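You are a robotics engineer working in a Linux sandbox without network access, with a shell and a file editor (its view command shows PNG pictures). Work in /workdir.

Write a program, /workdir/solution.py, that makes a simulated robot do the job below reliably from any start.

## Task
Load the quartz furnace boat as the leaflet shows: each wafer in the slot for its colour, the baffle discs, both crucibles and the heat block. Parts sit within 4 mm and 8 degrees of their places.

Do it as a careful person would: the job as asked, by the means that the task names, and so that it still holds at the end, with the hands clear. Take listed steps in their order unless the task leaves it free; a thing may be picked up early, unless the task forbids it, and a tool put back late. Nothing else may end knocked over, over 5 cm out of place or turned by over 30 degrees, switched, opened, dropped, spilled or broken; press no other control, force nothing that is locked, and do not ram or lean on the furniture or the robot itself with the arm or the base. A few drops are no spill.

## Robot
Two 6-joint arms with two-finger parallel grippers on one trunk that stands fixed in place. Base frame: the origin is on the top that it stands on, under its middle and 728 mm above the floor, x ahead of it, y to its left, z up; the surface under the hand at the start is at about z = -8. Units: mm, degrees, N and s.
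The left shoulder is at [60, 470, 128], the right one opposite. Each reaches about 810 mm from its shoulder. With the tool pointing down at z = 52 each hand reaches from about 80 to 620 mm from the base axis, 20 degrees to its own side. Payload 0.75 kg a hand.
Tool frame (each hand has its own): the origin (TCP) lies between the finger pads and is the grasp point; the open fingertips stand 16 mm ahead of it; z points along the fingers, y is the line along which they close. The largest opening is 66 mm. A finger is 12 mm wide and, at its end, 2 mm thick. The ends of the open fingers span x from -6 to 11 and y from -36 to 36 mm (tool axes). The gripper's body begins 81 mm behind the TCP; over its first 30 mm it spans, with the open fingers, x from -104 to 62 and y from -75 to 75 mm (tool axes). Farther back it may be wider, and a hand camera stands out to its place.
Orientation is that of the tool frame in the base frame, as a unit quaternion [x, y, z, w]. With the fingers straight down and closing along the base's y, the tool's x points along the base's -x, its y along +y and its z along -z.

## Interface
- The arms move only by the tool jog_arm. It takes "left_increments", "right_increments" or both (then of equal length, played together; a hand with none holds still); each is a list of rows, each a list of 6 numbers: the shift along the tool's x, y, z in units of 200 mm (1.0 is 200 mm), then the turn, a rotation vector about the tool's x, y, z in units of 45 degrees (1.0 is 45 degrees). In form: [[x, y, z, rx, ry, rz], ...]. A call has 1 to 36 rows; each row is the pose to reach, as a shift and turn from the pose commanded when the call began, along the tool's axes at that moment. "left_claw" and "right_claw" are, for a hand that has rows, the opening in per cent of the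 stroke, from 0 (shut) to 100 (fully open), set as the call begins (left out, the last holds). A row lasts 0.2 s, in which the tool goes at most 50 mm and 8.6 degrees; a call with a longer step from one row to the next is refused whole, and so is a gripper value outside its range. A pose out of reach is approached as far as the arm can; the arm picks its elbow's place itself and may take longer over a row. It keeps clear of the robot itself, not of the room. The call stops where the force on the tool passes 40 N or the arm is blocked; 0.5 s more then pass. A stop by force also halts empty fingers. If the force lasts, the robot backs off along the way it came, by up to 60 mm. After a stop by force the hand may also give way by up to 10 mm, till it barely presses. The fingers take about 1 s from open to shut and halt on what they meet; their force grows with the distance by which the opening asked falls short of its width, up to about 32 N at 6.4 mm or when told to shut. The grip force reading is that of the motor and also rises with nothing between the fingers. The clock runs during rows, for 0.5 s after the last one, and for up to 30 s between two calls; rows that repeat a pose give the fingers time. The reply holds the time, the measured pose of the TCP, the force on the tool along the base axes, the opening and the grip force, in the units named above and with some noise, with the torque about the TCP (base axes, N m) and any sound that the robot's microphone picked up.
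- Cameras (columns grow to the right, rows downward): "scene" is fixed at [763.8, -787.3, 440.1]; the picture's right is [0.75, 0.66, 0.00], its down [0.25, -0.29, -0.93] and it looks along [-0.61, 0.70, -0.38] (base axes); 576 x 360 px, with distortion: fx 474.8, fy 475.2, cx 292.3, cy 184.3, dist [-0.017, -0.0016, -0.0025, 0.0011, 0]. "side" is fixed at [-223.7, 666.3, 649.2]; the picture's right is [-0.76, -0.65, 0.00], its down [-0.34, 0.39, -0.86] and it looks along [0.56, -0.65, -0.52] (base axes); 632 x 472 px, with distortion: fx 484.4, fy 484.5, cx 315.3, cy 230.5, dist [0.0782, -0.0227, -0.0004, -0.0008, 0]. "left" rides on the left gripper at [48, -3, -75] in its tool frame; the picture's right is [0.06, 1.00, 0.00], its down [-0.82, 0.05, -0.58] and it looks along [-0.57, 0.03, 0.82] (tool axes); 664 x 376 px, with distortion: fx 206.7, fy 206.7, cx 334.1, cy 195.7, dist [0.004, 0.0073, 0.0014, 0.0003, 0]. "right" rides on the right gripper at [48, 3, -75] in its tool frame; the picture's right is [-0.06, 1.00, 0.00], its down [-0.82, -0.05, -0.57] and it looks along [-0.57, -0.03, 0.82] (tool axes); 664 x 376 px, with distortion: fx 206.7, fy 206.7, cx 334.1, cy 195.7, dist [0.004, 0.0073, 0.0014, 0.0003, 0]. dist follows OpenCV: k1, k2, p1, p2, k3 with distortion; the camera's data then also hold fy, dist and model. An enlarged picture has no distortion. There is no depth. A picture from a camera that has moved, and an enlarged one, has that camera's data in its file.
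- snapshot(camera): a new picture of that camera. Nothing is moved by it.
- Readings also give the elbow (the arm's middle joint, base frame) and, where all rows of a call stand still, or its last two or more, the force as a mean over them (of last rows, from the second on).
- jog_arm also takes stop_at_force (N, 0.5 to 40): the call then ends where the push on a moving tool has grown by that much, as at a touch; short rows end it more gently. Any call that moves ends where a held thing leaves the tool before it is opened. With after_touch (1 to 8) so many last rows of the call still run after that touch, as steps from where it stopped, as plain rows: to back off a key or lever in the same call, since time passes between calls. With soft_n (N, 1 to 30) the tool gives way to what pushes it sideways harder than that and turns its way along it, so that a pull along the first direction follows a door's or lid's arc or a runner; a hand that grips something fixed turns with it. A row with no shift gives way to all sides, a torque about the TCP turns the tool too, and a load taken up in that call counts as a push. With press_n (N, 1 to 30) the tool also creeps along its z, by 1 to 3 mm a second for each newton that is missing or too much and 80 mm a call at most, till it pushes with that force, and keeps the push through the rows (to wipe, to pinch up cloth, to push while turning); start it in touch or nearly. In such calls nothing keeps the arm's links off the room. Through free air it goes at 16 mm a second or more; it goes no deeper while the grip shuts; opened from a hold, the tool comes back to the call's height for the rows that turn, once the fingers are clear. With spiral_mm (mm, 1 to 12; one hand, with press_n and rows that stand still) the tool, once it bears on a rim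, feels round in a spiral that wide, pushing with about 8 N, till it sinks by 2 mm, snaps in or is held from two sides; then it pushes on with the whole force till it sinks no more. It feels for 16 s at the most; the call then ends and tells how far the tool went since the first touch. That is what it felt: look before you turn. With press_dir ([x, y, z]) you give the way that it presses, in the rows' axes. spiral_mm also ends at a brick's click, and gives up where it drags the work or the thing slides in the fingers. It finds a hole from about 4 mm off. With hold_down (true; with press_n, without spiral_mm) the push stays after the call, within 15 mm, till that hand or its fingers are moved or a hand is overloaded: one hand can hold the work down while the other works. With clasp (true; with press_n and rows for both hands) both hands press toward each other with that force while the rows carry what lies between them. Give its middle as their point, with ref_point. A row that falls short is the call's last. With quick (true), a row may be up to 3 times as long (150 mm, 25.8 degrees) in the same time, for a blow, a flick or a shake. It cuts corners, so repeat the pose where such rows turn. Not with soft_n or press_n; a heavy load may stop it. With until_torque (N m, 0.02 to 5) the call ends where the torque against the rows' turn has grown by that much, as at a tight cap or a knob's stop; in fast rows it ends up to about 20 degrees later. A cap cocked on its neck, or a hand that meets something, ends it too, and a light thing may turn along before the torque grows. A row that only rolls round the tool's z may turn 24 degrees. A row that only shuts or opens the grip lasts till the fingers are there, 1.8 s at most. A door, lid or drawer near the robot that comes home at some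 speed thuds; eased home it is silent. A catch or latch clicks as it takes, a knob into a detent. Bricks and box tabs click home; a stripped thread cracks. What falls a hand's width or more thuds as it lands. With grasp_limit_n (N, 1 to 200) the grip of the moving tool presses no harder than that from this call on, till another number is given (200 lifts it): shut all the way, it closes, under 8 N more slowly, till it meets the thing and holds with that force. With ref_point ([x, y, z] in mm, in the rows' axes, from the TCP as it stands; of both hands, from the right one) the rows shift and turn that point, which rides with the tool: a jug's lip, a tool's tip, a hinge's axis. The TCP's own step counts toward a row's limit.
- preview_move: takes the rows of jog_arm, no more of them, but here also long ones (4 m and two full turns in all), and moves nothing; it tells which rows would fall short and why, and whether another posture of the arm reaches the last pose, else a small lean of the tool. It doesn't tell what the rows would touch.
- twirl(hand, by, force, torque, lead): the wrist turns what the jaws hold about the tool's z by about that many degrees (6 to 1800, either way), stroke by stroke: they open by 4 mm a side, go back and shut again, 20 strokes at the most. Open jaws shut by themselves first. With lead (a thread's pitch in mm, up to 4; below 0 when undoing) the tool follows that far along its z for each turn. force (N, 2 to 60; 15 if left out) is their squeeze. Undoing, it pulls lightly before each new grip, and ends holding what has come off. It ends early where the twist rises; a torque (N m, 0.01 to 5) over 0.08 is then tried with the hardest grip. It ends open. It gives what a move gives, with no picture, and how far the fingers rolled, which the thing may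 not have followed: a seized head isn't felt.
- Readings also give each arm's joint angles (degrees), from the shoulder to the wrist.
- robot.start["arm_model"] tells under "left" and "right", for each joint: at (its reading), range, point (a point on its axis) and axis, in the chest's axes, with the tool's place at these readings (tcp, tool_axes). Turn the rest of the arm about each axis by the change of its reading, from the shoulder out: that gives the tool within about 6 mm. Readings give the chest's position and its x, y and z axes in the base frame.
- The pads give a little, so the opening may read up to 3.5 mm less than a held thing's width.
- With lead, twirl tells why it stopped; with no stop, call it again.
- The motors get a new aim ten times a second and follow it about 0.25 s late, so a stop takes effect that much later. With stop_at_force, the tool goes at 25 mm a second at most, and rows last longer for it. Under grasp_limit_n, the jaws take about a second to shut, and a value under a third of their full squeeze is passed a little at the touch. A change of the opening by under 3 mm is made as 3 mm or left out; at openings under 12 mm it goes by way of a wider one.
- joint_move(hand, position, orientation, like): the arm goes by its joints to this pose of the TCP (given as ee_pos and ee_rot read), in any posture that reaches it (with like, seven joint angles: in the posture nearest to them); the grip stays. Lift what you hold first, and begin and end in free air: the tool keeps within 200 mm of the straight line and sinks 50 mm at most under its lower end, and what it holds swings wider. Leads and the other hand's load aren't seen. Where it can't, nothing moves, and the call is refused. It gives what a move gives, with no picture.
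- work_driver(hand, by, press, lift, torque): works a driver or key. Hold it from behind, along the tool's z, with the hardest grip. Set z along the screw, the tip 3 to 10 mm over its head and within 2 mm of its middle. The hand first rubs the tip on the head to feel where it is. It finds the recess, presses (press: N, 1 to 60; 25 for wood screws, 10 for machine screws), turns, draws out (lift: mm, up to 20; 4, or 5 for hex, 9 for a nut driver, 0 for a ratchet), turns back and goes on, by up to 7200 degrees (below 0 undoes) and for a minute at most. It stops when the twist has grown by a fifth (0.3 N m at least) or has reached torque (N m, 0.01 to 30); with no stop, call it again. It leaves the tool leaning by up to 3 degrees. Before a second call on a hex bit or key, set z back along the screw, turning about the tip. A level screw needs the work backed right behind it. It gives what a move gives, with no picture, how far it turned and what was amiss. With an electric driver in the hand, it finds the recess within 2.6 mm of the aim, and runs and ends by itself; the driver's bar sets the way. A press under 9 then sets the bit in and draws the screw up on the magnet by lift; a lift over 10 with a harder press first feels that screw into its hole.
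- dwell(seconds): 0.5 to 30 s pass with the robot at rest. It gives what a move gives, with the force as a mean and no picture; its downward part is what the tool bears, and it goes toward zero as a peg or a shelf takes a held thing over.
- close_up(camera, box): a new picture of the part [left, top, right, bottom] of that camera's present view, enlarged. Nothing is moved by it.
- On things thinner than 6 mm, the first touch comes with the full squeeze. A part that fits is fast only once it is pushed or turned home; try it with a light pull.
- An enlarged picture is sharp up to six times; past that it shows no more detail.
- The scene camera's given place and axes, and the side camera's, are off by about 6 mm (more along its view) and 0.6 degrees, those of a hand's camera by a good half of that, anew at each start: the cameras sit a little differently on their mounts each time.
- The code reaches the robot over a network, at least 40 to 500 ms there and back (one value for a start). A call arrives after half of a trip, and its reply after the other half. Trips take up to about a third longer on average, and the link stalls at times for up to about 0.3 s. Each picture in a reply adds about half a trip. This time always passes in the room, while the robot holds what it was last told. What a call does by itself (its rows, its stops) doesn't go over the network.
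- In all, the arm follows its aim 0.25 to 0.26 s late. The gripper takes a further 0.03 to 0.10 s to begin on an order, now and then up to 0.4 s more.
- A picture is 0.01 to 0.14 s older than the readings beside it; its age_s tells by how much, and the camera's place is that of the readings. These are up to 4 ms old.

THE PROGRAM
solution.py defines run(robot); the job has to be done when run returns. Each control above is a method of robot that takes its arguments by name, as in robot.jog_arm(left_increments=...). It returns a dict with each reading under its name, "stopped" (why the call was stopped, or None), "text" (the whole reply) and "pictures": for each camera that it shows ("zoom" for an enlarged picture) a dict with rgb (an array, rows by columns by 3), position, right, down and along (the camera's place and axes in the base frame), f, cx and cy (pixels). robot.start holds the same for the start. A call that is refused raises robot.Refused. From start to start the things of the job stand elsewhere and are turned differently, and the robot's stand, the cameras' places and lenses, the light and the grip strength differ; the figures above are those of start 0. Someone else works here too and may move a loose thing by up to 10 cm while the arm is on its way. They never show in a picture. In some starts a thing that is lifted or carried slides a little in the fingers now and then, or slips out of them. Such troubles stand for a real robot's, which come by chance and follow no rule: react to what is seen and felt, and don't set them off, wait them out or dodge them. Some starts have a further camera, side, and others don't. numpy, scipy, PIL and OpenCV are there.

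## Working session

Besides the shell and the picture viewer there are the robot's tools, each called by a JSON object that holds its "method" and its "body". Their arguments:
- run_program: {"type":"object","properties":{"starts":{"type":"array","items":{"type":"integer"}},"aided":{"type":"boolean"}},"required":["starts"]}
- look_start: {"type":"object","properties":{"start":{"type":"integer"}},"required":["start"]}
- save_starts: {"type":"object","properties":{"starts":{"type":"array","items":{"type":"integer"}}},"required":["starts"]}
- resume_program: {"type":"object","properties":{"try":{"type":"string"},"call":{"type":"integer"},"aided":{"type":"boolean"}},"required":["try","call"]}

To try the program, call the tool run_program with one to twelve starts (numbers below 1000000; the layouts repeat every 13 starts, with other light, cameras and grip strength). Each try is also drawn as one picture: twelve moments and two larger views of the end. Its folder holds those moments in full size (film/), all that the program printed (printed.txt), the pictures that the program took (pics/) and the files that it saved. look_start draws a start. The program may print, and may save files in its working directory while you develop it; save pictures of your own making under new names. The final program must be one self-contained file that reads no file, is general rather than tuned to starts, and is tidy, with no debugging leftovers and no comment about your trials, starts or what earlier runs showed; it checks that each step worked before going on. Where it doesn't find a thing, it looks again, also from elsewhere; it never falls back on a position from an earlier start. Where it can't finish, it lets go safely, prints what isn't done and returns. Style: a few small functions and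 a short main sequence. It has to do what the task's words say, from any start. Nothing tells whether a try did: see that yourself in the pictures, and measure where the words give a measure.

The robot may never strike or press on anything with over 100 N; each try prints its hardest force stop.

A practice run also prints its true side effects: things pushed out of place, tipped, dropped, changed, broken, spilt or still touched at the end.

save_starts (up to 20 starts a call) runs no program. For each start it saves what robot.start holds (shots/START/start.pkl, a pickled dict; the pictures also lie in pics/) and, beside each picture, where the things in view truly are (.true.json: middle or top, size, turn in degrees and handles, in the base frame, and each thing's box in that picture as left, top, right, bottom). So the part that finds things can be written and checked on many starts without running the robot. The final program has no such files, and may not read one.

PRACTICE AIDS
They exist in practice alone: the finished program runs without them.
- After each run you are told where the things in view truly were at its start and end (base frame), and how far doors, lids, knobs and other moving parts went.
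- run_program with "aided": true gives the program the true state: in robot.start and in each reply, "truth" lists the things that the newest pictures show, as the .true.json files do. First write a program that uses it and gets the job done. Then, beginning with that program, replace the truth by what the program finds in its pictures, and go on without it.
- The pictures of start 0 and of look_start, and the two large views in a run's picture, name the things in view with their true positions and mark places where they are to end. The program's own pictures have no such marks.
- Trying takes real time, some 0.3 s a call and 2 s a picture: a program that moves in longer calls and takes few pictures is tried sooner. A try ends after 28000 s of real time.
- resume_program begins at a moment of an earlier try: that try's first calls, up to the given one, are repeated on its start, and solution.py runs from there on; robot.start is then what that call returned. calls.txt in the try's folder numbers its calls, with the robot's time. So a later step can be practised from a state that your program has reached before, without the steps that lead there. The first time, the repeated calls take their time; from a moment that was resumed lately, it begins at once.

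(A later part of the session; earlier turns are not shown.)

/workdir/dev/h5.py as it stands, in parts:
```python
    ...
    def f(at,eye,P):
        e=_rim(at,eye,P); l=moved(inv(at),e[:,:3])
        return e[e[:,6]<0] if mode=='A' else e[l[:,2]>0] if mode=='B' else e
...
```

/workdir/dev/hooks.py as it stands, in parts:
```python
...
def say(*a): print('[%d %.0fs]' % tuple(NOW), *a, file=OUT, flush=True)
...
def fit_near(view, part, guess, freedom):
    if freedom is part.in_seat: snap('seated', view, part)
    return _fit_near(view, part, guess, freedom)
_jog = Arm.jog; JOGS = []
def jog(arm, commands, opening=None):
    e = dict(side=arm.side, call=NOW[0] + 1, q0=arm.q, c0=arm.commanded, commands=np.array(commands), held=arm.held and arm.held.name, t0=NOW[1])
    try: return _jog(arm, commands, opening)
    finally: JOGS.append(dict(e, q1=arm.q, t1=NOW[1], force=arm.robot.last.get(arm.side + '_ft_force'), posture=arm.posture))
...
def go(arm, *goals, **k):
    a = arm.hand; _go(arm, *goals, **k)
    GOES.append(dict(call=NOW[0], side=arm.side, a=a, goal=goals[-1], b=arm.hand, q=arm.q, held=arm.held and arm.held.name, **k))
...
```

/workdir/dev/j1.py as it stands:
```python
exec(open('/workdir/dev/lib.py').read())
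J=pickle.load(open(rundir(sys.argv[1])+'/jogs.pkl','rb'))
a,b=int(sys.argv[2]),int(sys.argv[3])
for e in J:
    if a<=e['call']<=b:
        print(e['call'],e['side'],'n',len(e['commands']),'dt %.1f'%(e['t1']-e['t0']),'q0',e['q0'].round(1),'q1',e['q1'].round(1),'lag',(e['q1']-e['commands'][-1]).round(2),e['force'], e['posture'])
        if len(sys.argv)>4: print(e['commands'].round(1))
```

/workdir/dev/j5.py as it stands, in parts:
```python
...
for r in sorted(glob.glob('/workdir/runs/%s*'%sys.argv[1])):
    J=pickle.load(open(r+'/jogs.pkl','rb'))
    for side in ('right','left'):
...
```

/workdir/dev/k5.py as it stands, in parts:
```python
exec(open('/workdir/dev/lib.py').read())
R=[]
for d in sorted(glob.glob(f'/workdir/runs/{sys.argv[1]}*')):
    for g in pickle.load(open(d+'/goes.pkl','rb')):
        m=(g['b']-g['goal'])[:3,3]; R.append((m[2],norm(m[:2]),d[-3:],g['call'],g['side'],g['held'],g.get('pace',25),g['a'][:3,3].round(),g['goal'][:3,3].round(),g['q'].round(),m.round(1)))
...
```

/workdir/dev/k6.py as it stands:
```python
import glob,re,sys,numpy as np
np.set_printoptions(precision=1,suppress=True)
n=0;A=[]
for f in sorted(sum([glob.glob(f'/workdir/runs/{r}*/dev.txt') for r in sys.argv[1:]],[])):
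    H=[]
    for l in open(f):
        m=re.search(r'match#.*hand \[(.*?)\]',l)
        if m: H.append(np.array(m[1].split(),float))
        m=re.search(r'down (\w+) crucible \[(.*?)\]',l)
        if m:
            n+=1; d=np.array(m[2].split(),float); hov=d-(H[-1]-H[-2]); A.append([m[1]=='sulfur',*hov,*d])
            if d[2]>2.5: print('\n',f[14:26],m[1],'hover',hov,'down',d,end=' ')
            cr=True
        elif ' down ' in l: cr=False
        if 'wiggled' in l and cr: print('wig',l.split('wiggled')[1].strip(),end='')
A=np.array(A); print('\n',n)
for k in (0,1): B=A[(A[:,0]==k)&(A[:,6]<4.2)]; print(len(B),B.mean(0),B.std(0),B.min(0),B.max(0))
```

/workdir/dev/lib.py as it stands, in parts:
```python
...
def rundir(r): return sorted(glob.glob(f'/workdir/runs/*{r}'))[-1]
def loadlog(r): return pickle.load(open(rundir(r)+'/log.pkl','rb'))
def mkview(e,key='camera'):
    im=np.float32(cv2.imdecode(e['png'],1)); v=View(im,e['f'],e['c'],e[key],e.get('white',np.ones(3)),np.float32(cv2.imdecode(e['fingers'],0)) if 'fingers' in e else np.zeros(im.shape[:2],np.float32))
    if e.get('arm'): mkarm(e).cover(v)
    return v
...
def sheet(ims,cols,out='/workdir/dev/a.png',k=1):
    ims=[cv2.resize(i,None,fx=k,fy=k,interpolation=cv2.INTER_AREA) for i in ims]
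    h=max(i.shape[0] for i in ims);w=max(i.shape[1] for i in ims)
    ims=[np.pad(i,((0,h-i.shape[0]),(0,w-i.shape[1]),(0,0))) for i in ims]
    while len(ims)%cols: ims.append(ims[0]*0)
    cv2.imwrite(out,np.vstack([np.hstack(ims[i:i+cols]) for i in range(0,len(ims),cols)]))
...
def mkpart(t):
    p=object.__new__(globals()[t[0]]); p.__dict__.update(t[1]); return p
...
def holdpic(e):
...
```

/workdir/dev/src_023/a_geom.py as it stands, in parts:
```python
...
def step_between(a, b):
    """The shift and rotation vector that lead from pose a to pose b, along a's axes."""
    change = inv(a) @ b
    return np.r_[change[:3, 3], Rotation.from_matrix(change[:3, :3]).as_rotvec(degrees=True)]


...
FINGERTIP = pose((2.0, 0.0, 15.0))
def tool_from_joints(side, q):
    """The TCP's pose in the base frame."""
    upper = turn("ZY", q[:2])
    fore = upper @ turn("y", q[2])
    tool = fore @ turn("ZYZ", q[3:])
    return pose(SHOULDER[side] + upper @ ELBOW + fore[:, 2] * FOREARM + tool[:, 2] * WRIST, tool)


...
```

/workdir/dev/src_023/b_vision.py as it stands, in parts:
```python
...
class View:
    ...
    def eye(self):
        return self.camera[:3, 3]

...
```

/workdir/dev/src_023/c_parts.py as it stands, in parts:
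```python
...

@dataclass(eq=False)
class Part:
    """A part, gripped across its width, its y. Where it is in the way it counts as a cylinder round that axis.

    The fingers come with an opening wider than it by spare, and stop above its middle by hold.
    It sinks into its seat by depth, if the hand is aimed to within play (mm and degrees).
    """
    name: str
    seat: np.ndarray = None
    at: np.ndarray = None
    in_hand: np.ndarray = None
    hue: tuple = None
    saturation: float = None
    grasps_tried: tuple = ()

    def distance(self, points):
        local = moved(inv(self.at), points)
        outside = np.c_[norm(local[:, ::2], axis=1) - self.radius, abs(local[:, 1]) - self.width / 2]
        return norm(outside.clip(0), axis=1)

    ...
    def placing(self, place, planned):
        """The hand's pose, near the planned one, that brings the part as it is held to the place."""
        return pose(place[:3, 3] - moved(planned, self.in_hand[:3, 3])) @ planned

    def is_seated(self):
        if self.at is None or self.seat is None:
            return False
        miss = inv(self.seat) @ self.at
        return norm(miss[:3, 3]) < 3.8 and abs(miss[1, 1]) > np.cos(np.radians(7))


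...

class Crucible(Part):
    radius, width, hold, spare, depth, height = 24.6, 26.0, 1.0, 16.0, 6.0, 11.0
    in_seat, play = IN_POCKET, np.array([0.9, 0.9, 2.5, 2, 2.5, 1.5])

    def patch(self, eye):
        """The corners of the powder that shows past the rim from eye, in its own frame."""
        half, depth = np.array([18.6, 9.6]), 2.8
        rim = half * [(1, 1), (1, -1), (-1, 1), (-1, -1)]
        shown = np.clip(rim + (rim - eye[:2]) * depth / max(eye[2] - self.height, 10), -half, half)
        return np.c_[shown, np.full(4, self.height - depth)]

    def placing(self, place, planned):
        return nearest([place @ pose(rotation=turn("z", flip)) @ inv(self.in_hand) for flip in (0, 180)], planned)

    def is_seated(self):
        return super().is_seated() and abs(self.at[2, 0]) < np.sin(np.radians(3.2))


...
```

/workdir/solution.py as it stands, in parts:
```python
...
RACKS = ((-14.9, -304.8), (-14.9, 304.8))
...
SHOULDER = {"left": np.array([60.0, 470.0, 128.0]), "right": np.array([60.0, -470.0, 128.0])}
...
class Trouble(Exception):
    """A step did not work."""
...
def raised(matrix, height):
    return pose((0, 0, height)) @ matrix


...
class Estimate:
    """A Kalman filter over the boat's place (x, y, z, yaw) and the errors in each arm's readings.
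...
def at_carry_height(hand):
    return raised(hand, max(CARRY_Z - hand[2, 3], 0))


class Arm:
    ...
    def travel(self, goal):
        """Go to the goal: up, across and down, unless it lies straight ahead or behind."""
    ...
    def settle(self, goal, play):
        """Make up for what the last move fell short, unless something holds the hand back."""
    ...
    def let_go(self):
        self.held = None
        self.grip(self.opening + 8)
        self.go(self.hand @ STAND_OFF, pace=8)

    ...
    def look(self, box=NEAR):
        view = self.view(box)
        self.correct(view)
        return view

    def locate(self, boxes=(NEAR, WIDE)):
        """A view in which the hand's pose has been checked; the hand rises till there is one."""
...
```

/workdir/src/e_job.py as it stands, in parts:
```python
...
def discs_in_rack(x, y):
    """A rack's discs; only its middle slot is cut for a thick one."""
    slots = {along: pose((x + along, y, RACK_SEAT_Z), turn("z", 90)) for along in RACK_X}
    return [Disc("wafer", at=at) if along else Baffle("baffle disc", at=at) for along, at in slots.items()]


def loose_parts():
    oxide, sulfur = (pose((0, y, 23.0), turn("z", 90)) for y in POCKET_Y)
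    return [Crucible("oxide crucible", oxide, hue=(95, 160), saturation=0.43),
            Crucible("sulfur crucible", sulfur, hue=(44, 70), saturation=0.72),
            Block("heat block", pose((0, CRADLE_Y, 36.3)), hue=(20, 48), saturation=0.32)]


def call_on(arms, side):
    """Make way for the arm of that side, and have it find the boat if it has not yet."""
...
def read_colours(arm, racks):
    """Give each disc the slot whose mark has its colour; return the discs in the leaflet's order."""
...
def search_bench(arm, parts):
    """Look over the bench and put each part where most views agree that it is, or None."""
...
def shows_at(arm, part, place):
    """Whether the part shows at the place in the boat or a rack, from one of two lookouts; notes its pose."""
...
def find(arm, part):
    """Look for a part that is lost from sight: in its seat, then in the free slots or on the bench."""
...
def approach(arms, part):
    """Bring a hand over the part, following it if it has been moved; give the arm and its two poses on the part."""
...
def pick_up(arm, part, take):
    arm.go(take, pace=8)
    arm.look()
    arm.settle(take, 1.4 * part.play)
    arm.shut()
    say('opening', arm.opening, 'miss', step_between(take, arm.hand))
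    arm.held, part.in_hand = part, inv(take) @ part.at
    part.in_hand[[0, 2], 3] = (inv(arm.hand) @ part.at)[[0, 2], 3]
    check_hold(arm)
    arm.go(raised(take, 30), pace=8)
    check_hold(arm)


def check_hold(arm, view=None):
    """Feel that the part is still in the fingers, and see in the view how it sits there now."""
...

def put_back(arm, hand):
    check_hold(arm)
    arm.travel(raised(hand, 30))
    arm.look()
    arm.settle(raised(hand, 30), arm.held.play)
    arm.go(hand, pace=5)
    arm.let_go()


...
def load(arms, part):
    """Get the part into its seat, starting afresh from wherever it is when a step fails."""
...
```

```bash
cd /workdir && grep -H "SEATED.*False_" runs/02[123]*/dev.txt runs/017*/dev.txt | cut -c1-160; grep -H "SEATED.* False" runs/017*/dev.txt | cut -c1-100; cat > dev/k7.py <<'E'
exec(open('/workdir/dev/lib.py').read())
E=[]
for d in sorted(glob.glob('/workdir/runs/02[23]*')):
    E+=[e for e in pickle.load(open(d+'/log.pkl','rb')) if e['kind']=='seated' and 'sulfur' in e['part'][1]['name']][-2:]
for half,depth in [((18.6,9.6),2.8),((18.6,9.6),1.0),((18.9,9.9),2.8),((18.85,9.8),2.8)]:
    def patch(self, eye):
        h=np.array(half); rim = h * [(1, 1), (1, -1), (-1, 1), (-1, -1)]
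        shown = np.clip(rim + (rim - eye[:2]) * depth / max(eye[2] - self.height, 10), -h, h)
        return np.c_[shown, np.full(4, self.height - depth)]
    Crucible.patch=patch
    v=np.array([step_between(p.at,fit_near(mkview(e),p,p.at,p.in_seat)) for e in E for p in [mkpart(e['part'])]])
    print(half,depth,v.mean(0),v.std(0),np.sort(norm(v[:,:3],axis=1))[-3:])
E
python3 dev/k7.py
```

```text
runs/022_start141/dev.txt:[333 633s] SEATED heat block (array([-0.73, -1.24,  3.73,  1.77, -0.  , -5.13]), np.False_)
runs/017_start113/dev.txt:[45 100s] SEATED coated wafer of slot 3 (array([-0.06, -0.28, -0.32,  0.92, -0.  ,  0.3 ]), np.False_)
runs/017_start125/dev.txt:[55 110s] SEATED coated wafer of slot 3 (array([-0.07, -0.44, -0.35,  1.4 , -0.  ,  0.31]), np.False_)
runs/017_start127/dev.txt:[46 110s] SEATED coated wafer of slot 3 (array([-0.09, -0.32, -0.35,  1.08, -0.  ,  0.08]), np.False_)
runs/017_start131/dev.txt:[45 96s] SEATED coated wafer of slot 3 (array([-0.16, -0.03, -0.1 , -0.03,  0.  , -0.04]), np.False_)
runs/017_start113/dev.txt:[41 89s] SEATED coated wafer of slot 3 False
runs/017_start113/dev.txt:[43 93s] SEATED coated wafer of slot 3 False
runs/017_start125/dev.txt:[51 98s] SEATED coated wafer of slot 3 False
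runs/017_start125/dev.txt:[53 102s] SEATED coated wafer of slot 3 False
runs/017_start127/dev.txt:[42 99s] SEATED coated wafer of slot 3 False
runs/017_start127/dev.txt:[44 102s] SEATED coated wafer of slot 3 False
runs/017_start131/dev.txt:[41 85s] SEATED coated wafer of slot 3 False
runs/017_start131/dev.txt:[43 89s] SEATED coated wafer of slot 3 False
(18.6, 9.6) 2.8 [ 0.07 -0.06  1.66  0.65  0.15 -0.05] [0.81 0.5  0.41 0.89 0.76 0.25] [2.77 2.99 3.12]
(18.6, 9.6) 1.0 [ 0.07 -0.04  0.1   0.62  0.52 -0.1 ] [0.84 0.5  0.41 0.89 1.09 0.23] [1.85 2.05 2.15]
(18.9, 9.9) 2.8 [ 0.26 -0.06 -0.44  0.7   0.2  -0.06] [0.67 0.51 0.39 0.96 0.59 0.24] [1.47 1.58 1.7 ]
(18.85, 9.8) 2.8 [ 0.2  -0.06  0.2   0.68  0.2  -0.06] [0.62 0.5  0.4  0.93 0.51 0.24] [1.59 1.65 1.79]
```

```bash
cd /workdir && python3 - <<'E'
p='src/c_parts.py'; s=open(p).read()
s=s.replace('''class Crucible(Part):
    radius''','''@dataclass(eq=False)
class Crucible(Part):
    powder: tuple = None
    radius''')
s=s.replace("half, depth = np.array([18.6, 9.6]), 2.8","half, depth = np.array(self.powder) / 2, 2.8")
open(p,'w').write(s)
p='src/e_job.py'; s=open(p).read()
s=s.replace("saturation=0.43)","saturation=0.43, powder=(37.2, 19.2))").replace("saturation=0.72)","saturation=0.72, powder=(37.7, 19.6))")
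open(p,'w').write(s)
E
awk -F'[][ ]' '$2>=326 && $2<=356' runs/022_start141/dev.txt | grep -v squeeze | cut -c1-150; python3 - <<'E'
exec(open('/workdir/dev/lib.py').read())
L=loadlog('022_start141'); ims=[]
for i,e in enumerate(L):
    if e['kind']=='seated' and 'block' in e['part'][1]['name']: print(i); ims.append(holdpic(e))
sheet(ims[:2],2)
E
```

```text
[327 625s] match#158 fit 0.97 n 216 innov [-0.25  0.07  0.05 -0.04 -0.    0.  ] maha 0.3 hand [   1.17 -174.91   60.76] cpu 0.2
[327 625s] hold#159 [ 0.02 -0.02  0.01 -0.28 -0.02  0.09] true-est [1.2 0.1 1. ]
[329 628s] match#160 fit 0.97 n 153 innov [ 0.31 -0.18 -0.17  0.04  0.04 -0.  ] maha 0.4 hand [   0.71 -175.23   38.93] cpu 0.1
[329 628s] hold#161 [ 0.09  0.13 -0.05  0.03 -5.86 -0.18] true-est [ 1.6 -0.7  0.9]
[329 628s] down heat block [-0.7   0.07 -0.19] in_hand [ 1.41 -0.21  2.82]
[333 633s] match#162 fit 1.00 n 247 innov [-0.19  0.11 -0.18 -0.03 -0.07 -0.02] maha 0.3 hand [   0.67 -175.27   71.49] cpu 0.2
[333 633s] SEATED heat block (array([-0.73, -1.24,  3.73,  1.77, -0.  , -5.13]), np.False_)
[335 636s] easing 1.0 0 0 0.0
[335 636s] plan heat block right 45.9 [-5. 25.  0.] [0. 0. 0.]
[337 640s] match#164 fit 0.96 n 300 innov [ 0.38  0.06  0.02 -0.    0.02 -0.06] maha 0.4 hand [  12.52 -178.16   75.65] cpu 0.2
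[339 643s] match#165 fit 0.98 n 182 innov [-0.07 -0.13 -0.05  0.   -0.04  0.  ] maha 0.2 hand [  -0.52 -177.16   45.43] cpu 0.1
[340 645s] opening 30.0 miss [ 0.26  0.41  1.45 -0.02  0.18 -0.18]
[343 651s] match#166 fit 0.97 n 427 innov [-0.03 -0.01  0.2   0.02  0.    0.06] maha 0.3 hand [   0.26 -175.13  119.72] cpu 0.3
[343 651s] hold#167 [ 0.65 -0.19 -4.77 -0.3  -1.91  3.7 ] true-est [1.2 0.9 0.4]
[345 653s] match#168 fit 0.98 n 258 innov [-0.22  0.3  -0.13 -0.01 -0.02 -0.  ] maha 0.4 hand [  -5.47 -175.7    65.09] cpu 0.2
[345 653s] hold#169 [-0.22 -0.08  0.64 -0.24  2.45  0.64] true-est [1.4 0.7 0.6]
[347 656s] match#170 fit 0.97 n 199 innov [-0.29 -0.22  0.13  0.04  0.03  0.01] maha 0.5 hand [  -5.09 -174.9    44.85] cpu 0.1
[347 656s] hold#171 [ 0.04  0.09 -0.03  0.04  0.23 -0.15] true-est [1.  0.8 0.8]
[347 656s] down heat block [-0.07  0.58  0.88] in_hand [-5.01 -0.06  7.67]
[351 661s] match#172 fit 0.99 n 241 innov [ 0.13 -0.06 -0.03 -0.01  0.04 -0.  ] maha 0.2 hand [  -1.06 -174.4    70.03] cpu 0.2
[351 661s] SEATED heat block (array([ 0.13,  0.2 , -0.23,  0.2 ,  0.  , -0.01]), np.True_)
[353 663s] match#174 fit 0.99 n 240 innov [ 0.14  0.19 -0.06 -0.    0.01  0.01] maha 0.3 hand [   0.15 -176.16   70.06] cpu 0.2
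[353 663s] SEATED heat block (array([ 0.04,  0.21, -0.13,  0.33, -0.  ,  0.02]), np.True_)
[355 666s] match#176 fit 0.97 n 401 innov [-0.05 -0.09  0.    0.01 -0.    0.01] maha 0.1 hand [   0.05 -205.92  123.6 ] cpu 0.2
[355 666s] match#177 fit 0.91 n 114 innov [-1.58 -0.39  0.89  0.03  0.52  0.12] maha 1.1 hand  cpu 0.1
[355 666s] SEATED baffle disc of slot 1 (array([ 0.12, -0.1 ,  0.38, -0.5 , -0.  , -0.2 ]), np.True_)
163
173
175
```

View /workdir/dev/a.png

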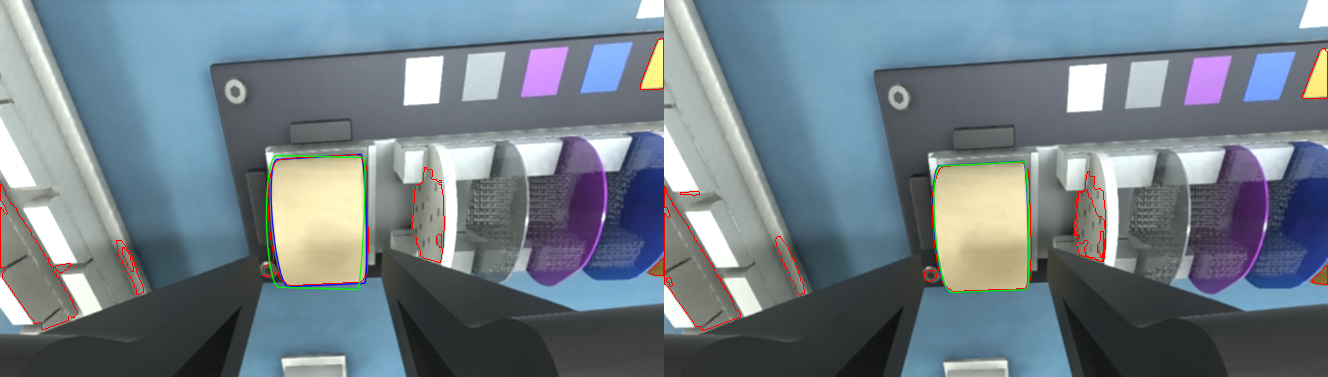

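```bash
cd /workdir && python3 - <<'E'
p='src/e_job.py'; s=open(p).read()
old=s[s.index('def put_back'):]
new='''def put_back(arm):
    """Set down whatever the arm still holds where it was taken from."""
    if part := arm.held:
        check_hold(arm)
        hand = part.placing(part.origin, part.grasps_tried[-1])
        arm.travel(raised(hand, 30))
        arm.look()
        arm.settle(raised(hand, 30), part.play)
        arm.go(hand, pace=5)
        part.at = part.origin
        arm.let_go()


def transfer(arms, part):
    """Carry the part from wherever it is to its seat, and look whether it sits there."""
    for arm in arms.values():
        put_back(arm)
    if part.at is None:
        find(call_on(arms, "right"), part)
    if not part.is_seated():
        arm, take, give = approach(arms, part)
        pick_up(arm, part, take)
        set_down(arm, part, give)
        shows_at(arm, part, part.seat)


def load(arms, part):
    """Get the part into its seat, starting afresh when a step fails."""
    for _ in range(7):
        try:
            transfer(arms, part)
            if part.is_seated():
                return
        except Trouble as trouble:
            print(f"{part.name}: {trouble}")
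            say('TROUBLE', part.name, trouble)
    raise Trouble(f"the {part.name} cannot be loaded")


def withdraw(arms):
    for step, arm in itertools.product((put_back, Arm.park), arms.values()):
        try:
            step(arm)
        except Trouble as trouble:
            print(f"{arm.side} hand: {trouble}")


def run(robot):
    racks, loose, estimate = [discs_in_rack(*rack) for rack in RACKS], loose_parts(), Estimate()
    parts = sum(racks, loose)
    arms = {side: Arm(robot, side, estimate, parts) for side in SHOULDER}
    try:
        arm = call_on(arms, "right")
        order = read_colours(arm, racks) + loose
        search_bench(arm, loose)
        for part in order:
            say('PART', part.name, None if part.at is None else part.at[:3, 3])
            load(arms, part)
        for part in sorted(order, key=lambda part: part.seat[1, 3]):
            shows_at(call_on(arms, "right"), part, part.seat)
            load(arms, part)
    except Trouble as trouble:
        print(f"Stopped, as {trouble}. Not loaded:", ", ".join(part.name for part in parts if not part.is_seated()))
    withdraw(arms)
'''
s=s.replace(old,new)
s=s.replace("    arm.held, part.in_hand = part, inv(take) @ part.at\n","    arm.held, part.origin, part.in_hand = part, part.at, inv(take) @ part.at\n")
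open(p,'w').write(s)
p='src/c_parts.py'; s=open(p).read()
s=s.replace("    in_hand: np.ndarray = None\n","    origin: np.ndarray = None\n    in_hand: np.ndarray = None\n")
open(p,'w').write(s)
E
cat > dev/failonce.py <<'E'

_set_down = set_down; FAILED = set()
def set_down(arm, part, give):
    if part.name not in FAILED and part.name.endswith(('slot 3', 'slot 6', 'slot 10', 'crucible', 'block')):
        FAILED.add(part.name); arm.travel(at_carry_height(give)); check_hold(arm, arm.locate()); raise Trouble('test')
    _set_down(arm, part, give)
E
cat > dev/final.sh <<'E'
#!/bin/bash
cd /workdir; cat src/*.py | grep -v '^ *say(' > solution.py; python3 -m py_compile solution.py
E
chmod +x dev/final.sh; dev/build.sh dev/hooks.py dev/failonce.py && python3 -c "
exec(open('/workdir/dev/lib.py').read()); print([p.name for p in loose_parts()], loose_parts()[1].powder, hash(loose_parts()[1])>0)"
```

```text
['oxide crucible', 'sulfur crucible', 'heat block'] (37.7, 19.6) True
```

{"method": "run_program", "body": {"starts": [142,157,165,134], "aided": true}}

```text
start 142: the program ran to its end; ended at 892 s after 493 calls; force stops 0; side effects: none; picture: runs/024_start142/film.png
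truly, at the start (base frame, mm): coated wafer middle [254.0, 187.0, 32.0], turned 1.0 degrees; dummy wafer middle [284.0, 187.0, 32.0], turned 1.0 degrees; baffle disc middle [314.0, 188.0, 32.0], turned 1.0 degrees; coated wafer middle [344.0, 188.0, 32.0], turned 1.0 degrees; coated wafer middle [374.0, 189.0, 32.0], turned 1.0 degrees; coated wafer middle [266.0, -423.0, 32.0], turned 1.0 degrees; coated wafer middle [296.0, -423.0, 32.0], turned 1.0 degrees; baffle disc middle [326.0, -422.0, 32.0], turned 1.0 degrees; coated wafer middle [356.0, -421.0, 32.0], turned 1.0 degrees; dummy wafer middle [386.0, -421.0, 32.0], turned 1.0 degrees; sulfur crucible middle [447.0, 23.0, 8.0], turned 35.0 degrees; oxide crucible middle [212.0, -172.0, 8.0], turned 53.0 degrees; heat block middle [499.0, -417.0, 21.0], turned 72.0 degrees; quartz boat middle [335.0, -117.0, 20.0], turned -89.0 degrees; furnace boat leaflet middle [668.0, -145.0, 130.0], turned -94.0 degrees
truly, at the end (base frame, mm): coated wafer middle [337.0, -208.0, 38.0], turned -89.0 degrees; dummy wafer middle [337.0, -231.0, 38.0], turned -89.0 degrees; baffle disc middle [334.0, -55.0, 38.0], turned -89.0 degrees; coated wafer middle [337.0, -187.0, 38.0], turned -89.0 degrees; coated wafer middle [336.0, -165.0, 38.0], turned -89.0 degrees; coated wafer middle [336.0, -142.0, 38.0], turned 91.0 degrees; coated wafer middle [335.0, -99.0, 38.0], turned -89.0 degrees; baffle disc middle [338.0, -252.0, 38.0], turned -89.0 degrees; coated wafer middle [335.0, -120.0, 38.0], turned -89.0 degrees; dummy wafer middle [334.0, -77.0, 38.0], turned -89.0 degrees; sulfur crucible middle [332.0, 49.0, 20.0], turned 91.0 degrees; oxide crucible middle [333.0, -7.0, 20.0], turned 91.0 degrees; heat block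 middle [339.0, -292.0, 34.0], turned -89.0 degrees; eroded target middle [285.0, 427.0, 25.0], turned -89.0 degrees; quartz boat middle [335.0, -117.0, 20.0], turned -89.0 degrees; magnetron leaflet middle [660.0, 605.0, 130.0], turned -89.0 degrees
coated wafer of slot 3: test
coated wafer of slot 6: test
baffle disc of slot 10: test
oxide crucible: test
sulfur crucible: test
heat block: test

start 157: the program ran to its end; ended at 840 s after 490 calls; force stops 1, the hardest at 40 N; side effects: none; picture: runs/024_start157/film.png
truly, at the start (base frame, mm): coated wafer middle [216.0, 108.0, 33.0], turned 0.0 degrees; dummy wafer middle [246.0, 108.0, 33.0], turned 0.0 degrees; baffle disc middle [276.0, 108.0, 33.0], turned 0.0 degrees; coated wafer middle [306.0, 108.0, 33.0], turned 0.0 degrees; coated wafer middle [336.0, 108.0, 33.0], turned 0.0 degrees; coated wafer middle [216.0, -502.0, 33.0], turned 0.0 degrees; coated wafer middle [246.0, -502.0, 33.0], turned 0.0 degrees; baffle disc middle [276.0, -502.0, 33.0], turned 0.0 degrees; coated wafer middle [306.0, -502.0, 33.0], turned 0.0 degrees; dummy wafer middle [336.0, -502.0, 33.0], turned 0.0 degrees; sulfur crucible middle [359.0, -197.0, 9.0], turned 2.0 degrees; oxide crucible middle [138.0, 17.0, 9.0], turned 45.0 degrees; heat block middle [490.0, -379.0, 22.0], turned -29.0 degrees; gun chimney middle [261.0, 518.0, 93.0], turned -90.0 degrees; ground shield middle [261.0, 518.0, 54.0], turned -90.0 degrees; eroded target middle [251.0, 348.0, 26.0], turned -90.0 degrees
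truly, at the end (base frame, mm): coated wafer middle [292.0, -200.0, 39.0], turned 90.0 degrees; dummy wafer middle [292.0, -156.0, 39.0], turned 90.0 degrees; baffle disc middle [292.0, -134.0, 39.0], turned -90.0 degrees; coated wafer middle [292.0, -266.0, 39.0], turned -90.0 degrees; coated wafer middle [292.0, -244.0, 39.0], turned 90.0 degrees; coated wafer middle [292.0, -222.0, 39.0], turned -90.0 degrees; coated wafer middle [292.0, -178.0, 39.0], turned 89.0 degrees; baffle disc middle [292.0, -332.0, 39.0], turned 90.0 degrees; coated wafer middle [292.0, -288.0, 39.0], turned 91.0 degrees; dummy wafer middle [292.0, -310.0, 39.0], turned 89.0 degrees; sulfur crucible middle [292.0, -30.0, 21.0], turned 90.0 degrees; oxide crucible middle [292.0, -86.0, 21.0], turned 90.0 degrees; heat block middle [292.0, -372.0, 35.0], turned 90.0 degrees; gun chimney middle [261.0, 518.0, 93.0], turned -90.0 degrees; ground shield middle [261.0, 518.0, 54.0], turned -90.0 degrees; eroded target middle [251.0, 348.0, 26.0], turned -90.0 degrees
coated wafer of slot 3: test
coated wafer of slot 6: test
dummy wafer of slot 2: the right arm stopped in row 11 (right hand): the force on the tool passed its limit at 40 N (the readings are from after the stop); the commanded pose is now the measured one
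baffle disc of slot 10: test
oxide crucible: test
sulfur crucible: test
heat block: test

start 165: the program ran to its end; ended at 802 s after 472 calls; force stops 0; side effects: none; picture: runs/024_start165/film.png
truly, at the start (base frame, mm): coated wafer middle [232.0, 129.0, 31.0], turned -4.0 degrees; dummy wafer middle [261.0, 127.0, 31.0], turned -4.0 degrees; baffle disc middle [291.0, 125.0, 31.0], turned -4.0 degrees; coated wafer middle [321.0, 123.0, 31.0], turned -4.0 degrees; coated wafer middle [351.0, 121.0, 31.0], turned -4.0 degrees; coated wafer middle [192.0, -480.0, 31.0], turned -4.0 degrees; coated wafer middle [222.0, -482.0, 31.0], turned -4.0 degrees; baffle disc middle [252.0, -484.0, 31.0], turned -4.0 degrees; coated wafer middle [282.0, -486.0, 31.0], turned -4.0 degrees; dummy wafer middle [312.0, -488.0, 31.0], turned -4.0 degrees; sulfur crucible middle [154.0, -167.0, 7.0], turned 109.0 degrees; oxide crucible middle [351.0, -253.0, 7.0], turned 133.0 degrees; heat block middle [395.0, -338.0, 19.0], turned -119.0 degrees; gun chimney middle [303.0, 535.0, 91.0], turned -94.0 degrees; ground shield middle [303.0, 535.0, 51.0], turned -94.0 degrees; eroded target middle [282.0, 366.0, 24.0], turned -94.0 degrees
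truly, at the end (base frame, mm): coated wafer middle [286.0, -185.0, 37.0], turned -94.0 degrees; dummy wafer middle [289.0, -141.0, 37.0], turned 86.0 degrees; baffle disc middle [291.0, -119.0, 37.0], turned -94.0 degrees; coated wafer middle [282.0, -251.0, 37.0], turned -94.0 degrees; coated wafer middle [285.0, -207.0, 37.0], turned -94.0 degrees; coated wafer middle [284.0, -228.0, 37.0], turned 86.0 degrees; coated wafer middle [288.0, -163.0, 37.0], turned -94.0 degrees; baffle disc middle [278.0, -316.0, 37.0], turned -94.0 degrees; coated wafer middle [281.0, -273.0, 37.0], turned -94.0 degrees; dummy wafer middle [279.0, -294.0, 37.0], turned 86.0 degrees; sulfur crucible middle [297.0, -16.0, 19.0], turned 86.0 degrees; oxide crucible middle [293.0, -70.0, 19.0], turned -94.0 degrees; heat block middle [275.0, -356.0, 33.0], turned 86.0 degrees; gun chimney middle [303.0, 535.0, 91.0], turned -94.0 degrees; ground shield middle [303.0, 535.0, 51.0], turned -94.0 degrees; eroded target middle [282.0, 366.0, 24.0], turned -94.0 degrees
coated wafer of slot 3: test
coated wafer of slot 6: test
baffle disc of slot 10: test
oxide crucible: test
sulfur crucible: test
heat block: test

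start 134: the program ran to its end; ended at 785 s after 458 calls; force stops 0; side effects: none; picture: runs/024_start134/film.png
truly, at the start (base frame, mm): coated wafer middle [201.0, 220.0, 30.0], turned 7.0 degrees; dummy wafer middle [231.0, 223.0, 30.0], turned 7.0 degrees; baffle disc middle [260.0, 227.0, 30.0], turned 7.0 degrees; coated wafer middle [290.0, 231.0, 30.0], turned 7.0 degrees; coated wafer middle [320.0, 235.0, 30.0], turned 7.0 degrees; coated wafer middle [278.0, -386.0, 30.0], turned 7.0 degrees; coated wafer middle [308.0, -382.0, 30.0], turned 7.0 degrees; baffle disc middle [337.0, -378.0, 30.0], turned 7.0 degrees; coated wafer middle [367.0, -374.0, 30.0], turned 7.0 degrees; dummy wafer middle [397.0, -370.0, 30.0], turned 7.0 degrees; sulfur crucible middle [412.0, 190.0, 6.0], turned 117.0 degrees; oxide crucible middle [444.0, 49.0, 6.0], turned -86.0 degrees; heat block middle [477.0, -164.0, 18.0], turned 0.0 degrees; quartz boat middle [314.0, -74.0, 18.0], turned -83.0 degrees; furnace boat leaflet middle [659.0, -127.0, 127.0], turned -79.0 degrees
truly, at the end (base frame, mm): coated wafer middle [325.0, -165.0, 36.0], turned -83.0 degrees; dummy wafer middle [309.0, -34.0, 36.0], turned 97.0 degrees; baffle disc middle [306.0, -12.0, 36.0], turned 97.0 degrees; coated wafer middle [323.0, -143.0, 36.0], turned -83.0 degrees; coated wafer middle [317.0, -100.0, 36.0], turned -83.0 degrees; coated wafer middle [320.0, -121.0, 36.0], turned -83.0 degrees; coated wafer middle [311.0, -55.0, 36.0], turned 97.0 degrees; baffle disc middle [331.0, -208.0, 36.0], turned 97.0 degrees; coated wafer middle [314.0, -77.0, 36.0], turned -83.0 degrees; dummy wafer middle [328.0, -187.0, 36.0], turned 97.0 degrees;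 sulfur crucible middle [293.0, 91.0, 18.0], turned 98.0 degrees; oxide crucible middle [300.0, 35.0, 18.0], turned -82.0 degrees; heat block middle [336.0, -248.0, 31.0], turned 97.0 degrees; eroded target middle [205.0, 462.0, 23.0], turned -83.0 degrees; magnetron leaflet middle [559.0, 679.0, 127.0], turned -83.0 degrees; quartz boat middle [314.0, -74.0, 18.0], turned -83.0 degrees
coated wafer of slot 3: test
coated wafer of slot 6: test
baffle disc of slot 10: test
oxide crucible: test
sulfur crucible: test
heat block: test
```

```bash
cd /workdir; grep -B14 -A14 "REPLY" runs/024_start157/dev.txt | grep -v "hold#" | cut -c1-150; n=$(grep -m1 REPLY runs/024_start157/dev.txt | awk -F'[][ ]' '{print $2}'); python3 dev/j1.py 024_start157 $((n-5)) $((n+1)) | cut -c1-170; python3 dev/k6.py 024
```

```text
[209 366s] match#97 fit 0.97 n 144 innov [-0.25 -0.48  0.04  0.05  0.01  0.05] maha 0.5 hand [  44.29 -306.53   42.48] cpu 0.1
[211 369s] opening 0.0 miss [ 0.89  0.25 -0.12  0.12 -0.17 -0.47]
[211 369s] squeeze right 1.0 28.0 23.9 1.17
[212 371s] squeeze right 1.0 28.6 23.9 1.20
[214 378s] match#98 fit 0.98 n 553 innov [ 0.37  0.05  0.4   0.06 -0.09 -0.07] maha 1.2 hand [  -0.44 -113.58  119.63] cpu 0.2
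[214 378s] squeeze right 1.0 27.9 23.9 1.17
[216 380s] match#100 fit 0.98 n 397 innov [-0.4  -0.07  0.1   0.02 -0.03 -0.  ] maha 0.5 hand [  -0.96 -113.29   79.75] cpu 0.2
[216 380s] squeeze right 1.0 28.2 23.9 1.18
[219 382s] match#102 fit 0.98 n 394 innov [0.08 0.12 0.08 0.   0.03 0.01] maha 0.2 hand [  -1.2  -114.44   77.5 ] cpu 0.2
[219 382s] squeeze right 1.0 28.3 23.9 1.18
[219 382s] squeeze right 1.0 28.3 23.9 1.18
[220 385s] REPLY ['stopped in row 11 (right hand): the force on the tool passed its limit at 40 N (the readings are from after the stop); the commande
[220 385s] TROUBLE dummy wafer of slot 2 the right arm stopped in row 11 (right hand): the force on the tool passed its limit at 40 N (the readings ar
[220 385s] squeeze right 1.0 28.4 23.9 1.19
[224 394s] match#104 fit 0.93 n 189 innov [ 0.21  0.24 -0.7  -0.08  0.14  0.04] maha 1.0 hand [  44.27 -303.63   73.41] cpu 0.1
[231 404s] easing 1.0 0 0 0.0
[231 404s] plan dummy wafer of slot 2 right 14.0 [-90.  10.   0.] [0. 0. 0.]
[233 406s] match#105 fit 0.95 n 219 innov [ 0.03  0.2  -0.11 -0.07  0.08 -0.04] maha 0.5 hand [  45.72 -309.69   72.01] cpu 0.1
[235 408s] match#106 fit 0.88 n 146 innov [ 0.16 -0.1   0.2   0.02  0.03 -0.01] maha 0.2 hand [  44.85 -303.61   43.  ] cpu 0.1
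[236 410s] opening 0.0 miss [ 0.88 -0.09  0.48 -0.1   0.04 -0.41]
[236 410s] squeeze right 1.0 28.6 23.9 1.20
[237 412s] squeeze right 1.0 28.0 23.9 1.17
[239 419s] match#107 fit 0.97 n 547 innov [-0.04 -0.12  0.63  0.09 -0.37 -0.03] maha 2.3 hand [   0.39 -115.34  119.29] cpu 0.2
[239 419s] squeeze right 1.0 28.1 23.9 1.18
[241 421s] match#109 fit 0.97 n 390 innov [ 0.29 -0.32  0.08  0.02 -0.09  0.  ] maha 0.9 hand [  -2.58 -113.36   78.85] cpu 0.2
215 right n 4 dt 1.8 q0 [ 33.9 -11.8 121.2   1.5  69.7  35.2] q1 [ 34.   -8.6 126.3   1.6  61.4  35.3] lag [ 0.41 -0.07 -0.32 -0.35  0.44  0.48] [1.1, 0.4, 4.9] [34.0, -8
217 right n 2 dt 1.4 q0 [ 34.   -8.7 126.4   1.5  61.3  35.5] q1 [ 33.8  -8.4 126.4   2.1  61.1  34.8] lag [ 0.51  0.09 -0.32 -0.16  0.38  0.37] [0.4, 1.5, 3.7] [33.8, -8
218 right n 2 dt 1.0 q0 [ 33.8  -8.4 126.4   2.1  61.1  34.8] q1 [ 33.7  -8.3 126.4   1.7  61.3  35.7] lag [ 0.5   1.62 -0.41  0.07  0.28  0.26] [6.8, 4.2, -1.0] [33.7, -
220 right n 11 dt 3.0 q0 [ 33.7  -8.4 126.6   1.7  61.2  35.7] q1 [ 33.4  -7.3 129.1   2.4  56.4  35.4] lag [ 0.15 -2.08 -0.88  0.42  2.18  0.5 ] [0.0, 0.9, -1.8] [33.4, 
221 right n 5 dt 1.6 q0 [ 33.4  -7.3 129.1   2.4  56.4  35.4] q1 [ 33.3 -12.7 121.6   2.2  68.8  35.7] lag [-0.05  1.21  0.54  0.06 -0.24 -0.09] [-0.3, -1.1, -6.1] [33.3,

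 024_start157 sulfur hover [-0.3 -0.3 14.3] down [1.  0.1 4.5] wig [ 0.86 -0.43  1.24]
 8
4 [ 0.   0.2 -0.4 13.6  0.1 -0.5  1.2] [0.  0.2 0.4 0.3 0.4 0.4 0.5] [ 0.  -0.  -0.7 13.2 -0.4 -1.1  0.8] [ 0.   0.6  0.2 13.9  0.8 -0.2  2.1]
3 [ 1.   0.1 -0.6 13.6 -0.1 -0.8  0.6] [0.  0.2 0.4 0.5 0.1 0.1 0.2] [ 1.  -0.1 -1.1 12.8 -0.2 -0.9  0.3] [ 1.   0.5 -0.2 14.1  0.1 -0.7  0.8]
```

```bash
cd /workdir && cat > dev/k8.py <<'E'
exec(open('/workdir/dev/lib.py').read())
R=[]
for d in sorted(glob.glob('/workdir/runs/02[234]*')):
    J=pickle.load(open(d+'/jogs.pkl','rb')); idx={j['call']:i for i,j in enumerate(J)}
    for g in pickle.load(open(d+'/goes.pkl','rb')):
        if g.get('pace')==5:
            i=idx[g['call']]; f=np.subtract(J[i]['force'],J[i-1]['force']); m=(g['b']-g['goal'])[:3,3]
            R.append((f[2],norm(f),*m,'wafer' in g['held'] or 'disc' in g['held'],int(d[-3:]),*(J[i]['q0']-J[i]['c0']),*(J[i]['q1']-J[i]['commands'][-1])))
R=np.array(R); print(len(R)); P=[0,1,10,50,90,99,100]
for k in range(2): print(np.percentile(R[:,k],P))
D=R[R[:,5]==1]
for k in range(2,5): print('miss',np.percentile(D[:,k],P))
for k in range(7,19): print('lag',k-7,np.percentile(D[:,k],P))
J=pickle.load(open(rundir('024_start157')+'/jogs.pkl','rb'))
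for j in J:
    if j['call']==220: print(j['commands'].round(2)); print([(tool_from_joints('right',q)@FINGERTIP)[:3,3] for q in (j['q0'],j['q1'])])
E
python3 dev/k8.py
```

```text
381
[-1.3  -0.92  0.5   5.   11.3  17.48 37.7 ]
[ 0.17  0.61  1.67  7.72 14.87 28.32 37.83]
miss [-1.51 -0.95 -0.38  0.06  0.66  1.45  4.62]
miss [-1.21 -0.82 -0.42  0.1   0.6   0.92  1.39]
miss [-1.07  0.24  0.51  0.97  1.6   4.53 10.98]
lag 0 [-0.52 -0.35 -0.21  0.05  0.27  0.38  0.55]
lag 1 [-0.42 -0.2  -0.04  0.29  2.08  2.8   3.08]
lag 2 [-0.58 -0.47 -0.29  0.    0.85  1.08  1.31]
lag 3 [-0.88 -0.46 -0.31 -0.05  0.23  0.37  0.41]
lag 4 [-0.52 -0.45 -0.23  0.16  0.47  0.65  0.78]
lag 5 [-0.65 -0.56 -0.31  0.06  0.4   0.66  0.96]
lag 6 [-0.34 -0.3  -0.17  0.02  0.22  0.34  0.49]
lag 7 [-1.08 -0.32 -0.12  0.07  0.24  0.52  0.65]
lag 8 [-0.87 -0.7  -0.38 -0.17  0.06  0.31  0.58]
lag 9 [-0.75 -0.46 -0.29 -0.    0.28  0.42  0.46]
lag 10 [-0.38 -0.11  0.05  0.33  0.55  0.78  0.89]
lag 11 [-0.65 -0.53 -0.31  0.03  0.33  0.63  1.04]
[[ 33.21  -9.24 126.95   1.67  60.81  35.48]
 [ 33.21  -8.13 127.2    1.71  60.33  35.44]
 [ 33.21  -7.79 127.57   1.78  59.58  35.37]
 [ 33.21  -7.38 128.     1.86  58.66  35.29]
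 [ 33.21  -6.91 128.47   1.9   57.67  35.21]
 [ 33.21  -6.43 128.92   1.91  56.67  35.12]
 [ 33.2   -5.97 129.33   1.92  55.74  35.04]
 [ 33.2   -5.58 129.66   1.93  54.98  34.97]
 [ 33.2   -5.31 129.88   1.93  54.46  34.93]
 [ 33.2   -5.21 129.96   1.94  54.27  34.91]
 [ 33.2   -5.21 129.96   1.94  54.27  34.91]]
[array([ 289.46, -308.78,   77.32]), array([ 290.11, -308.3 ,   60.61])]
```

```bash
cd /workdir && dev/final.sh && cp -r src dev/src_024 && wc -l solution.py && grep -n "say\|open(\|pickle\|truth\|start [0-9]\|TODO\|print" solution.py; awk 'length>120{print FNR": "length}' solution.py; python3 -m pyflakes solution.py 2>&1 | head; python3 - <<'E'
import ast,re,collections
s=open('/workdir/solution.py').read(); t=ast.parse(s)
c=collections.Counter(re.findall(r'[A-Za-z_]\w*',s))
for n in ast.walk(t):
    names=[n.name] if isinstance(n,(ast.FunctionDef,ast.ClassDef)) else [n.id] if isinstance(n,ast.Name) and isinstance(n.ctx,ast.Store) else [n.attr] if isinstance(n,ast.Attribute) and isinstance(n.ctx,ast.Store) else []
    for x in names:
        if c[x]<2: print('unused',x)
print(sorted([(n.end_lineno-n.lineno+1,n.name) for n in ast.walk(t) if isinstance(n,ast.FunctionDef)])[-6:])
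print([m.start() for m in re.finditer(r'\n{4,}',s)])
E
```

```text
1147 solution.py
1120:            print(f"{part.name}: {trouble}")
1129:            print(f"{arm.side} hand: {trouble}")
1146:        print(f"Stopped, as {trouble}. Not loaded:", ", ".join(part.name for part in parts if not part.is_seated()))
277: 123
430: 121
571: 124
582: 122
669: 123
736: 121
770: 126
923: 126
957: 126
988: 123
1004: 124
python3.13: No module named pyflakes
unused run
[(18, 'find_marks'), (19, 'approach'), (19, 'find_boat'), (20, 'read_colours'), (21, 'search_camera'), (22, 'set_down')]
[]
```

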